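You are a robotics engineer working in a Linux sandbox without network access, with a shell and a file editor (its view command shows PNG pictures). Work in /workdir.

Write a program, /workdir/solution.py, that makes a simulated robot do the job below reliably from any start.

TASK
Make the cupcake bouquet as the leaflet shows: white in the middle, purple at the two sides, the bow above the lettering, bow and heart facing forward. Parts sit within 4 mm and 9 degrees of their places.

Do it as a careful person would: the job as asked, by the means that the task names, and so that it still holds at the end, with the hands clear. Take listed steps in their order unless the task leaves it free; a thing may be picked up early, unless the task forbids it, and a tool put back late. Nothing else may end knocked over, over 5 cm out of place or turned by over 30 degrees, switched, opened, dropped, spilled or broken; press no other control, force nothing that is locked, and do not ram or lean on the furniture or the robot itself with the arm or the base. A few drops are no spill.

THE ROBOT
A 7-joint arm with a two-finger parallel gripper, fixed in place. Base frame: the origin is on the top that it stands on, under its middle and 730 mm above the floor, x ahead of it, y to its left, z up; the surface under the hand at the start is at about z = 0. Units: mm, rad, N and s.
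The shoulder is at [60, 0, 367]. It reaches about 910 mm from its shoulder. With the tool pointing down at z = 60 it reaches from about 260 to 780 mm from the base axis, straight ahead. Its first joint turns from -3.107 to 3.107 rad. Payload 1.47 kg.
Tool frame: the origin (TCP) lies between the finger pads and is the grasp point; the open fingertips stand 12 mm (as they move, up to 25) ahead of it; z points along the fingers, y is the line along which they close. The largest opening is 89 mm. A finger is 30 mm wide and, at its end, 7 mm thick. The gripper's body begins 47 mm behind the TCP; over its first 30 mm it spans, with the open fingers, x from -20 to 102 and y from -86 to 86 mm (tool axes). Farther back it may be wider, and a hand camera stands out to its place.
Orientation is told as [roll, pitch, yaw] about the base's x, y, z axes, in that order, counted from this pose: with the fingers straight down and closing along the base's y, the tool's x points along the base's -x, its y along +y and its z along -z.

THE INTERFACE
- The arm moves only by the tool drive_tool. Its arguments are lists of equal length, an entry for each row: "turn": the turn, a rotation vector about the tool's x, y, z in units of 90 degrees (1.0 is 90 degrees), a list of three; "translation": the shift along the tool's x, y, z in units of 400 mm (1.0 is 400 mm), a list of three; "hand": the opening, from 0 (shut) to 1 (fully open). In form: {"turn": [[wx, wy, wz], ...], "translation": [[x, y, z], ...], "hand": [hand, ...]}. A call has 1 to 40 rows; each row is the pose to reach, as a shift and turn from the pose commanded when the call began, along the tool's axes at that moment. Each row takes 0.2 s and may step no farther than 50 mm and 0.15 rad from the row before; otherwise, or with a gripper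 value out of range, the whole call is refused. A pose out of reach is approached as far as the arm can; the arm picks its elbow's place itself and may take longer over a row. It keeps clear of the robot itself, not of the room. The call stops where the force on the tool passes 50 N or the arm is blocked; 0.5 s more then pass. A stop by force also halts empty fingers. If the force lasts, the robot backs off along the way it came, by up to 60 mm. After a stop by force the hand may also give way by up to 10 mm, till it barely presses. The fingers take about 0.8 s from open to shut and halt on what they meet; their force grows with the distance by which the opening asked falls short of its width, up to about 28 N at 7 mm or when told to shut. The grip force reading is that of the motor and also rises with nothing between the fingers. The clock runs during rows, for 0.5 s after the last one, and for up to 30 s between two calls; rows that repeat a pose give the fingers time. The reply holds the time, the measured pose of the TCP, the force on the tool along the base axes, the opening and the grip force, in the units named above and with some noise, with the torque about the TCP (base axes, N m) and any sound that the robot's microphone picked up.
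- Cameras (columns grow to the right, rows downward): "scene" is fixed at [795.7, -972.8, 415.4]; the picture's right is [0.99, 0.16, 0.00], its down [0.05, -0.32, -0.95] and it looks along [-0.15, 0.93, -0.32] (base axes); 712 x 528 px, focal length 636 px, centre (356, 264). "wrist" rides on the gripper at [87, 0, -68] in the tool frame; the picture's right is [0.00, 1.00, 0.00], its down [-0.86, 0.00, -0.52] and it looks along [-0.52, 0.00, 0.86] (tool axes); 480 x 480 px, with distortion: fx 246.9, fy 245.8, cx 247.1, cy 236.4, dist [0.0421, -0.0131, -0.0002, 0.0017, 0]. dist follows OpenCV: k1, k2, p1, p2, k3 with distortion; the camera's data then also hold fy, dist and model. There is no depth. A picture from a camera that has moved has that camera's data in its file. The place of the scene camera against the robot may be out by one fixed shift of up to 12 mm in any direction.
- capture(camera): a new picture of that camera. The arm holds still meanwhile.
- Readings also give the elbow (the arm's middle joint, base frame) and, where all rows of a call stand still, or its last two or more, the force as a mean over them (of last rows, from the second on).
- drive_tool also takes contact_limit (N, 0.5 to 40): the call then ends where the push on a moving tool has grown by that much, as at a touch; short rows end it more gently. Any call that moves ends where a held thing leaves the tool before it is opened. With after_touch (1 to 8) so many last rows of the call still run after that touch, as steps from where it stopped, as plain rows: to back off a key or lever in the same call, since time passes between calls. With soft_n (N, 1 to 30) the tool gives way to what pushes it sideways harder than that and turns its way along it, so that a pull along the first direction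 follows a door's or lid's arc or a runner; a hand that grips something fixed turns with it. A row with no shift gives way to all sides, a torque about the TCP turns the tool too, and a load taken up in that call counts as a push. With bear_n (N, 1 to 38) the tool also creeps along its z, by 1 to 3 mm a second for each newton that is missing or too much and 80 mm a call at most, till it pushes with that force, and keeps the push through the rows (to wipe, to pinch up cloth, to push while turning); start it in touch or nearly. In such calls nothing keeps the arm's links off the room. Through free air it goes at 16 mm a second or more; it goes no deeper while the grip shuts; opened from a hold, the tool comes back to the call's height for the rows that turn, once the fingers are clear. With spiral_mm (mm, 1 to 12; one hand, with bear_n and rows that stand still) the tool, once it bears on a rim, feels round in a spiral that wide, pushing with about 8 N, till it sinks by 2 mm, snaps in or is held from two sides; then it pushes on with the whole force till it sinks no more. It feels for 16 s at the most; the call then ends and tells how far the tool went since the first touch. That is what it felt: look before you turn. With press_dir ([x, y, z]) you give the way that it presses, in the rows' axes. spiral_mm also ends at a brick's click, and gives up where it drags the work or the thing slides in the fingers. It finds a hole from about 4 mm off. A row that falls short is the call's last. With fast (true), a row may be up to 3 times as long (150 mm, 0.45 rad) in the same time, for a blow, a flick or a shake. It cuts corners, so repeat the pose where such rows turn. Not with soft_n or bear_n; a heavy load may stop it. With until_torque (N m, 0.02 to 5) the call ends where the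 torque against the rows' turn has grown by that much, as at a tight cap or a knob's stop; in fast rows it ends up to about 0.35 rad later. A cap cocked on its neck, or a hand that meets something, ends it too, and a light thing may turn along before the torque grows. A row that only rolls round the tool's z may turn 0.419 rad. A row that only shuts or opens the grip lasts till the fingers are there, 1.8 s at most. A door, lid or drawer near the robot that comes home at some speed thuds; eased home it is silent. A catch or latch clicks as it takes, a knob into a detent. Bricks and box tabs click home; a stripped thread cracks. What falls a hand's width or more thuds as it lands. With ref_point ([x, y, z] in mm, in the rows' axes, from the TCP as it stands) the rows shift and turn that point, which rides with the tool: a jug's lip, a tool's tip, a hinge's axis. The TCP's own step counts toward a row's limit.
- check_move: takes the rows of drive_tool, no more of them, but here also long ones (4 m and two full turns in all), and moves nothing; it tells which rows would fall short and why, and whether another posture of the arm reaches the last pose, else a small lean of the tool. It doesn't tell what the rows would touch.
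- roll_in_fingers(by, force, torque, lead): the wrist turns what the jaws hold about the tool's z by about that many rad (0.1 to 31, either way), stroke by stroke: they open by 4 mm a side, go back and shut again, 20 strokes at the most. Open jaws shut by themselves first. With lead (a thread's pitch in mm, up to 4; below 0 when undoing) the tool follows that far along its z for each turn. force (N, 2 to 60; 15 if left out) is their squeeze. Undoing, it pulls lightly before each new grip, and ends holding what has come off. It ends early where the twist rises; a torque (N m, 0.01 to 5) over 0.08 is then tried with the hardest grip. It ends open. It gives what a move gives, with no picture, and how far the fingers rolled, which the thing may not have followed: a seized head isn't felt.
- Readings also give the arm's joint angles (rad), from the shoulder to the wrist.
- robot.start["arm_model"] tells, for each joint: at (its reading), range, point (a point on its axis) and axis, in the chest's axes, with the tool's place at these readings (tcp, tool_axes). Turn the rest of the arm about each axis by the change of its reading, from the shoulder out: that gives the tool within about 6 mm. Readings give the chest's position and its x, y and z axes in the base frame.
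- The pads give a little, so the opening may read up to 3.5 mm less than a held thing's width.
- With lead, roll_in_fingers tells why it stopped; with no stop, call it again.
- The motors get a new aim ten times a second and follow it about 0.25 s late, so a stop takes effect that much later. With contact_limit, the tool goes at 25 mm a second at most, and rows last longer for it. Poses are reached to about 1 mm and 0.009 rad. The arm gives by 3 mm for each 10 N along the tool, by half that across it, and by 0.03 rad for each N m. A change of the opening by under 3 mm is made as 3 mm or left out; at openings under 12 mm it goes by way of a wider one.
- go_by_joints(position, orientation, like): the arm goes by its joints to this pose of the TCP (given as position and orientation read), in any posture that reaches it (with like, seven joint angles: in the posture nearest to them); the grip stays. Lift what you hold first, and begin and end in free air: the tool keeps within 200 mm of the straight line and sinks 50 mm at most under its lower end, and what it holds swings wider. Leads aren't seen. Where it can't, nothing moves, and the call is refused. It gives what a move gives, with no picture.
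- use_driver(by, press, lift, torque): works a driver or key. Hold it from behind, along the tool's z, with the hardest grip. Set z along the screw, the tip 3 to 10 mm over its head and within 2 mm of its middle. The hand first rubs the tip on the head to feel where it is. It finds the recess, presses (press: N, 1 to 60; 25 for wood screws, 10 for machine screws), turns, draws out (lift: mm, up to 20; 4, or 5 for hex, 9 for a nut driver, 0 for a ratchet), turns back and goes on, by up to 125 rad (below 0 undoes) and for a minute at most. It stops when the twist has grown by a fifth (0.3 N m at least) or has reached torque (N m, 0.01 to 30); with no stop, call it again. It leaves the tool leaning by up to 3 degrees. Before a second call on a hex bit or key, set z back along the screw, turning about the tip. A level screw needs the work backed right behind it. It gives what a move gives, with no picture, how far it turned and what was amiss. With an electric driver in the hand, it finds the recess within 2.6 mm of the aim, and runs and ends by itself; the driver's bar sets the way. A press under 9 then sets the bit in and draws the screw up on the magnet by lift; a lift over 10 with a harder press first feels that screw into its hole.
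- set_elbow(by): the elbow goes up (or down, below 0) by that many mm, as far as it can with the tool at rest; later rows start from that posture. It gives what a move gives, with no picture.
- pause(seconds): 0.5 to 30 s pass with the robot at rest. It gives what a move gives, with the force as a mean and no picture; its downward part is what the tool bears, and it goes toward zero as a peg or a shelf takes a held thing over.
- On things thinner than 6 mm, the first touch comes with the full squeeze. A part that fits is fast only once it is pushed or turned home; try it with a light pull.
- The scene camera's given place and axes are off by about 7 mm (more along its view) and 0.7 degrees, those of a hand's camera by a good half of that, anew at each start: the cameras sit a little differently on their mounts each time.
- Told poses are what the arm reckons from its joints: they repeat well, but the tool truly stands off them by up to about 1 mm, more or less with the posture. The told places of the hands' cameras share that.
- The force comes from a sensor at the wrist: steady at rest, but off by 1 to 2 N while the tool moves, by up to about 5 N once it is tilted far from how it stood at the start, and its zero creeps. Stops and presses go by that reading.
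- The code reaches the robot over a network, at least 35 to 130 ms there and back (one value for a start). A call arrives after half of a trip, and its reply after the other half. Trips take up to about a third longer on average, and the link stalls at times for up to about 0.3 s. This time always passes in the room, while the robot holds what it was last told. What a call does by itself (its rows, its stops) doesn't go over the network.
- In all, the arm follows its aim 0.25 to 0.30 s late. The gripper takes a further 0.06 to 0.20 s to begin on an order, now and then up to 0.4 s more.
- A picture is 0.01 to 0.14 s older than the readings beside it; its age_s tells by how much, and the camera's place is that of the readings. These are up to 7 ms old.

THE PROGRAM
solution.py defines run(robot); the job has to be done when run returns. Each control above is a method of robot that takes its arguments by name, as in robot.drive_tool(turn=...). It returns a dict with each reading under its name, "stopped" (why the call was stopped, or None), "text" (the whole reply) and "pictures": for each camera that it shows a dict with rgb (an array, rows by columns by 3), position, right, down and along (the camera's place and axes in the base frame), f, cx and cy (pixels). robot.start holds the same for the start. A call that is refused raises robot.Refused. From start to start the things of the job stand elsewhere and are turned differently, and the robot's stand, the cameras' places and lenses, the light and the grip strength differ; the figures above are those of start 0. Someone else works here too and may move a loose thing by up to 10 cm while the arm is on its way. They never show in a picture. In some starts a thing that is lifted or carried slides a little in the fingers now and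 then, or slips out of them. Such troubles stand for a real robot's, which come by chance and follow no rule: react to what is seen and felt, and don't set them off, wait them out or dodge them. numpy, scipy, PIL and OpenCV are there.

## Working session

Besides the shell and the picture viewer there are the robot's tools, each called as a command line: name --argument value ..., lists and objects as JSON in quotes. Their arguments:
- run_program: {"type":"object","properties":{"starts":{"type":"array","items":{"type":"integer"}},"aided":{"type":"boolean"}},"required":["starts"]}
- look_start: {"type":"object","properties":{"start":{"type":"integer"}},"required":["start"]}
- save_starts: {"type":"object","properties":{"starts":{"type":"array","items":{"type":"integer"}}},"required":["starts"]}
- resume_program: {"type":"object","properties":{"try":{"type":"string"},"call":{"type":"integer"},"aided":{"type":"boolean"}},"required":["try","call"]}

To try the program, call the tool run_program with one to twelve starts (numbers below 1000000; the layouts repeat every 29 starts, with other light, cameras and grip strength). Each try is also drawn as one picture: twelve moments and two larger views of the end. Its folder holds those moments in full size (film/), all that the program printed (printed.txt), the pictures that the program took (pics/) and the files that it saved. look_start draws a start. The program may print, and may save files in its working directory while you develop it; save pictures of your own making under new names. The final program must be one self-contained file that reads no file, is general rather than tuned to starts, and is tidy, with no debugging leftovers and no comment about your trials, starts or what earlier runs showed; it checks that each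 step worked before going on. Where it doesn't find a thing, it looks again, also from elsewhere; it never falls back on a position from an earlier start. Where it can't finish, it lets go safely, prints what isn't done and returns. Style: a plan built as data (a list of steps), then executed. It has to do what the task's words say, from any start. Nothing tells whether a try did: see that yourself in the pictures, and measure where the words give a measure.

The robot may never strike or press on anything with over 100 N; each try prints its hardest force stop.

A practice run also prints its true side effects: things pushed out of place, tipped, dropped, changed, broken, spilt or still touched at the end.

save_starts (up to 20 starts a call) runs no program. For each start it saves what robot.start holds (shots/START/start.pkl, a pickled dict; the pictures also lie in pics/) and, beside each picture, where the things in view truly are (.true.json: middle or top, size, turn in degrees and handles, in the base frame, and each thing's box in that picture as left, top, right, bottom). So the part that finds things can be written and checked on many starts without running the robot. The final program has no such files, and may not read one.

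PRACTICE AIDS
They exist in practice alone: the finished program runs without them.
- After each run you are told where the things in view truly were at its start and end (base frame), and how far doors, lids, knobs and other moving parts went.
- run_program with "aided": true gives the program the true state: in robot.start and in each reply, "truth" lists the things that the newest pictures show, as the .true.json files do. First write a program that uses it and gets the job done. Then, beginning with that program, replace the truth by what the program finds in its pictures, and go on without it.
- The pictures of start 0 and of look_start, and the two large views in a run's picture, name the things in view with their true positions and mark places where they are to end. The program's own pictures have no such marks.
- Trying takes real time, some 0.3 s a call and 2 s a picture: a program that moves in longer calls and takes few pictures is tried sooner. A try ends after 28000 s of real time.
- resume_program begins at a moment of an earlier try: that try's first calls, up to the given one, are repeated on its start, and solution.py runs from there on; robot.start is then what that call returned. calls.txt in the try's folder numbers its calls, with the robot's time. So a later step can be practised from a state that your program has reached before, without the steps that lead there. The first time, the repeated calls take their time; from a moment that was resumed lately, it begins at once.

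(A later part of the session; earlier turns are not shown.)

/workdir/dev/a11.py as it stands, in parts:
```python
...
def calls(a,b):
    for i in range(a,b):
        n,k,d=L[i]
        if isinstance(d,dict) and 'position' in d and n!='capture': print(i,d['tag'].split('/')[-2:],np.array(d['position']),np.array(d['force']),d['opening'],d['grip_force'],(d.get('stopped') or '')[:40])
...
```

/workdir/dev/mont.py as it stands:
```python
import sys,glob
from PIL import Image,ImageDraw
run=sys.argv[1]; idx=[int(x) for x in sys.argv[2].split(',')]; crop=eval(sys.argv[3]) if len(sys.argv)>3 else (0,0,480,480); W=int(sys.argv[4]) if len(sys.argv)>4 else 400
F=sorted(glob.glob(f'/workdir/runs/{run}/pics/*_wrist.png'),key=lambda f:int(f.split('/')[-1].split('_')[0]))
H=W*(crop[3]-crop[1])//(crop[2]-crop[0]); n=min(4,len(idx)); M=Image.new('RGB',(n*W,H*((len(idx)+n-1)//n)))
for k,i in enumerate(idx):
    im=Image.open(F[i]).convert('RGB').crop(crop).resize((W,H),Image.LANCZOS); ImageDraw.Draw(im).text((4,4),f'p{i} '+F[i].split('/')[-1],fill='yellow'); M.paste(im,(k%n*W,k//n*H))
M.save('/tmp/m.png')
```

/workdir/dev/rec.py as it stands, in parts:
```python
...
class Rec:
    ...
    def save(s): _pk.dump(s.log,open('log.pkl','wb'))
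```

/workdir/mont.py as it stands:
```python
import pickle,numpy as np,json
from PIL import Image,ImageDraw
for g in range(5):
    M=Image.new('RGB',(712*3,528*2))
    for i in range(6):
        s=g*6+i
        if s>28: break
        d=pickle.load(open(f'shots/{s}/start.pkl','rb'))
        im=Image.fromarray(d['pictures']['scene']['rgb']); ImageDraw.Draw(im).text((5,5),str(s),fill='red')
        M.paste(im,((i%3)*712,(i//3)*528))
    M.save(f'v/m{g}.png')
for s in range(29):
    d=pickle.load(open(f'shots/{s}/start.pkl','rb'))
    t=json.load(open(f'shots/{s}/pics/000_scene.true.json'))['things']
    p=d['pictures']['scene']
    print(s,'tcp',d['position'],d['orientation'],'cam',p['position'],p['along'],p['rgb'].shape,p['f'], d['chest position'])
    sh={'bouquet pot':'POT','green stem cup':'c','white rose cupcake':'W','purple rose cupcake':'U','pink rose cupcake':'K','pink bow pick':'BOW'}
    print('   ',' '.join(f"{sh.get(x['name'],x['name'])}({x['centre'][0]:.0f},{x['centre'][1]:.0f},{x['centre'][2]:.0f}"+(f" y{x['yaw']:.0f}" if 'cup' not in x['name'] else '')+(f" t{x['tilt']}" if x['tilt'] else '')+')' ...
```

View /tmp/m.png

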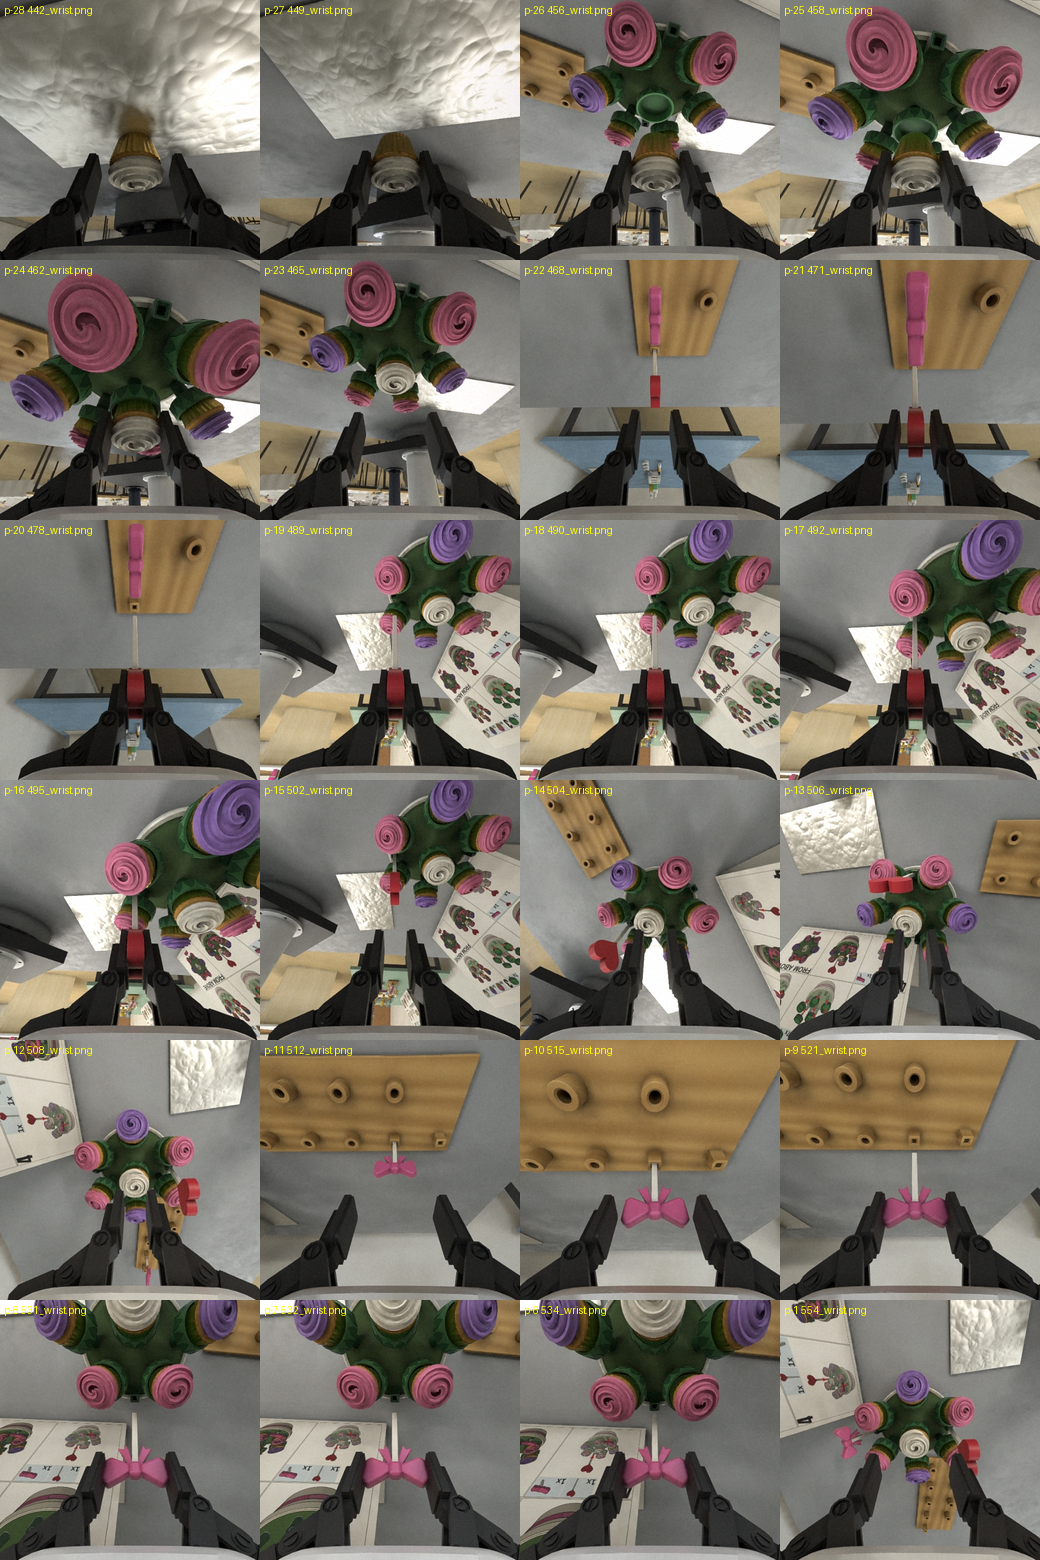

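```bash
cd /workdir && cat > dev/carries.py <<'E'
import sys,glob
from PIL import Image,ImageDraw
runs=sorted(glob.glob(f'/workdir/runs/{sys.argv[1]}_start*')); rows=[]
for r in runs:
    C=[l.split()[3] for l in open(r+'/calls.txt')]
    F=sorted(glob.glob(r+'/pics/*_wrist.png'),key=lambda f:int(f.split('/')[-1].split('_')[0]))[1:]
    caps=[i for i,c in enumerate(C) if c=='capture']
    G=[i for i in range(2,len(C)) if C[i-1]==C[i-2]=='pause' and C[i]!='pause']
    cages=sum(C[i]=='pause' and C[i-1]!='pause' and C[i+1]!='pause' for i in range(1,len(C)-1))
    pat=[''.join(c[0] for c in C[a:b]) for a,b in zip(G,G[1:]+[len(C)])]
    import re
    odd=[(k,[j for j,c in enumerate(caps) if c>G[k]][0],re.sub('g+','g',p)[:22]) for k,p in enumerate(pat) if not re.match(r'd+cg+cc?dcddcd+c',p)]
    print(r[-3:],len(F)==len(caps),'grips',len(G),'cages',cages,odd)
    rows+=[(r[-3:],k,F[j-1:j+6]) for k,j,p in odd]
W=190; M=Image.new('RGB',(7*W,W*len(rows)))
for y,(s,k,fs) in enumerate(rows):
    for x,f in enumerate(fs):
        im=Image.open(f).convert('RGB').crop((80,80,400,400)).resize((W,W),Image.LANCZOS); ImageDraw.Draw(im).text((3,3),f'{s} g{k}',fill='yellow'); M.paste(im,(x*W,y*W))
M.save('/tmp/m.png')
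E
python3 dev/carries.py 088
```

```text
272 True grips 17 cages 0 [(12, 115, 'dcgcddddgcddcddppp')]
273 True grips 16 cages 0 []
274 True grips 16 cages 3 []
275 True grips 17 cages 1 [(12, 104, 'dcgcddddgcddcddpp')]
276 True grips 17 cages 3 [(12, 113, 'dcgcddddgcddcddpp'), (16, 154, 'dcgccgcgccdcddcddddddc')]
277 True grips 16 cages 0 []
278 True grips 17 cages 1 [(8, 81, 'dcgcdcdgcgcgcgcdcddcdd')]
279 True grips 16 cages 4 []
280 True grips 16 cages 0 []
281 True grips 16 cages 0 []
282 True grips 17 cages 4 [(11, 97, 'dcgcddddgcddcddpp')]
283 True grips 17 cages 0 [(9, 80, 'dcgcddddgcddcdddpp'), (16, 130, 'dcgccgcgccdcddcddddddc')]
```

View /tmp/m.png

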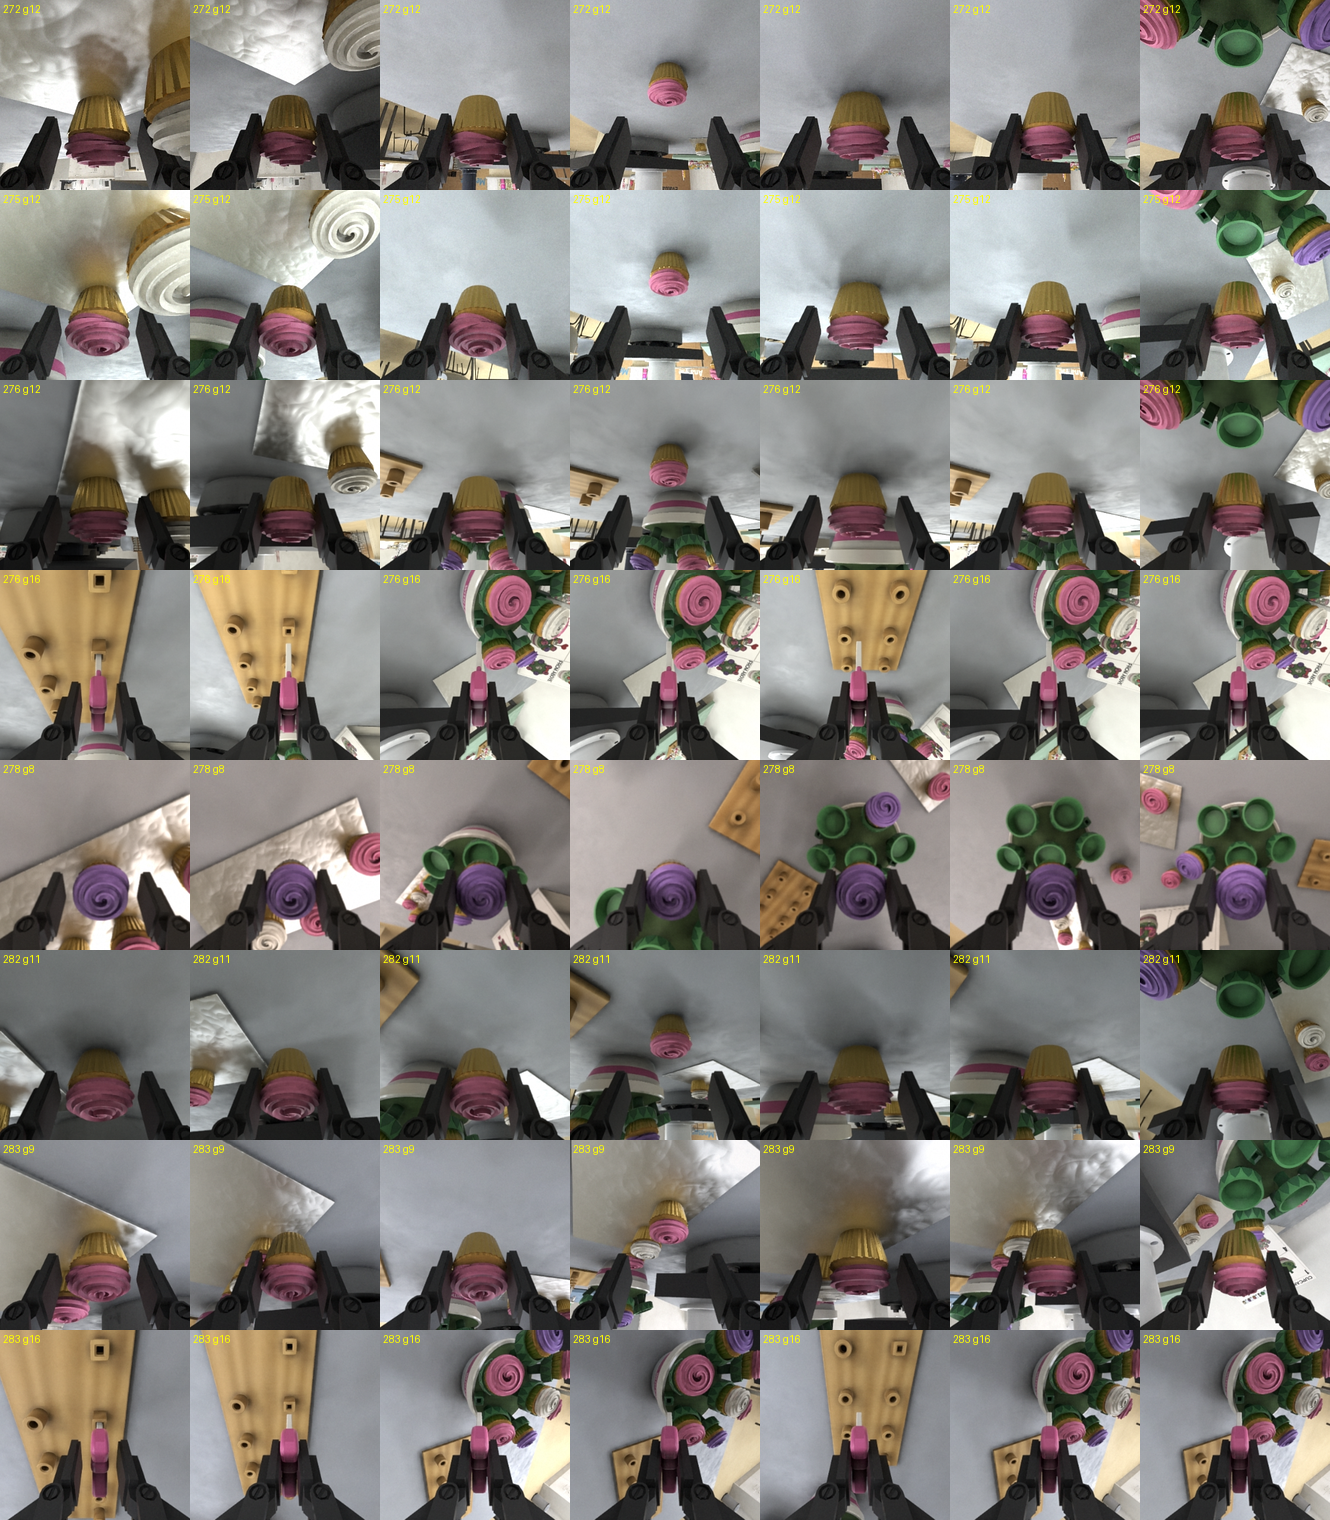

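```bash
cd /workdir && cmp solution.py runs/088_start283/solution.py && echo same && grep -n "open(\|_LOG\|truth\|print(" solution.py; python3 - <<'E'
import re,subprocess
C=[l.split()[3] for l in open('runs/088_start278/calls.txt')]
caps=[i for i,c in enumerate(C) if c=='capture']
G=[i for i in range(2,len(C)) if C[i-1]==C[i-2]=='pause' and C[i]!='pause']
idx=[]
for k,(a,b) in enumerate(zip(G,G[1:]+[len(C)])):
    j=[j for j,c in enumerate(caps) if c>a][0]+1; idx.append(j+1)
    print(k,j,re.sub('g+','g',''.join(c[0] for c in C[a:b])))
subprocess.run(['python3','dev/mont.py','088_start278',','.join(map(str,idx)),'(60,60,420,420)','220'])
E
```

```text
same
2114:        print(f'Stopped because {trouble}. Not done: {", ".join(left) or "the last check"}.')
0 18 dcgcdcddcddcdgcddcddppp
1 25 dcgcdcddcddcdgcddcdddpp
2 32 dcgcdcddcddcdgcddcdddppp
3 39 dcgcdcddcddcgcgcgcdgcddcddpp
4 49 dcgcdcddcddcdgcddcddpp
5 56 dcgcdcddcddcdgcddcddpp
6 63 dcgcdcddcddcddcddcddcddcddcdgcddcddpppp
7 75 dcgcdcddcddcdgcddcddpp
8 82 dcgcdcdgcgcgcgcdcddcddcgcgcgcgcgcgcdgcddcdddppp
9 100 dcgcdcddcddcdgcddcddpp
10 107 dcgcdcddcddcdgcdgcddcddpp
11 115 dcgcdcddcddcdgcddcddpp
12 122 dcgcdcddcddcdgcddcdddppp
13 129 dcgcdcddcddcgcgcgcdgcddcdddpp
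14 139 ddcgcdcddcddcdgcddcddpp
15 146 dcgccdcddcddddddcgcgcgcdgcddpddgcgcgcdgcddcddpp
16 161 dcgccdcddcddcddddddcgcgcgcg
```

View /tmp/m.png

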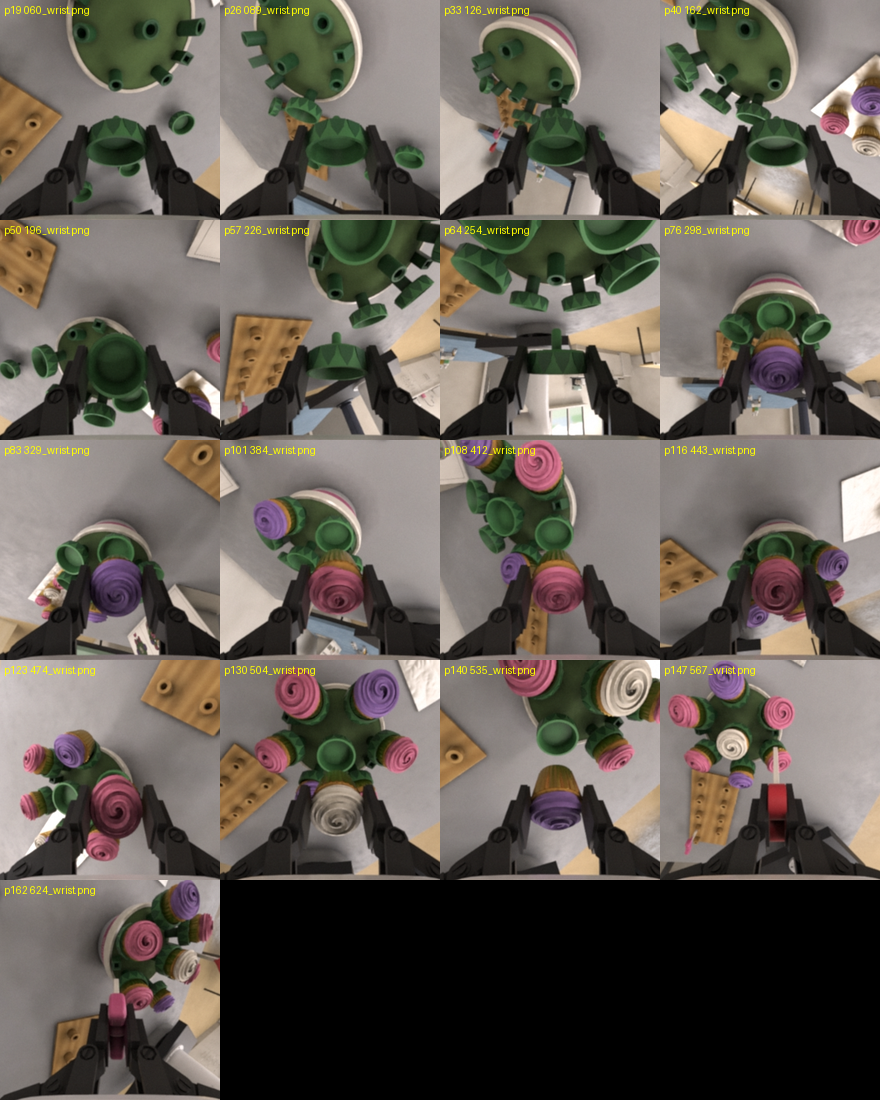

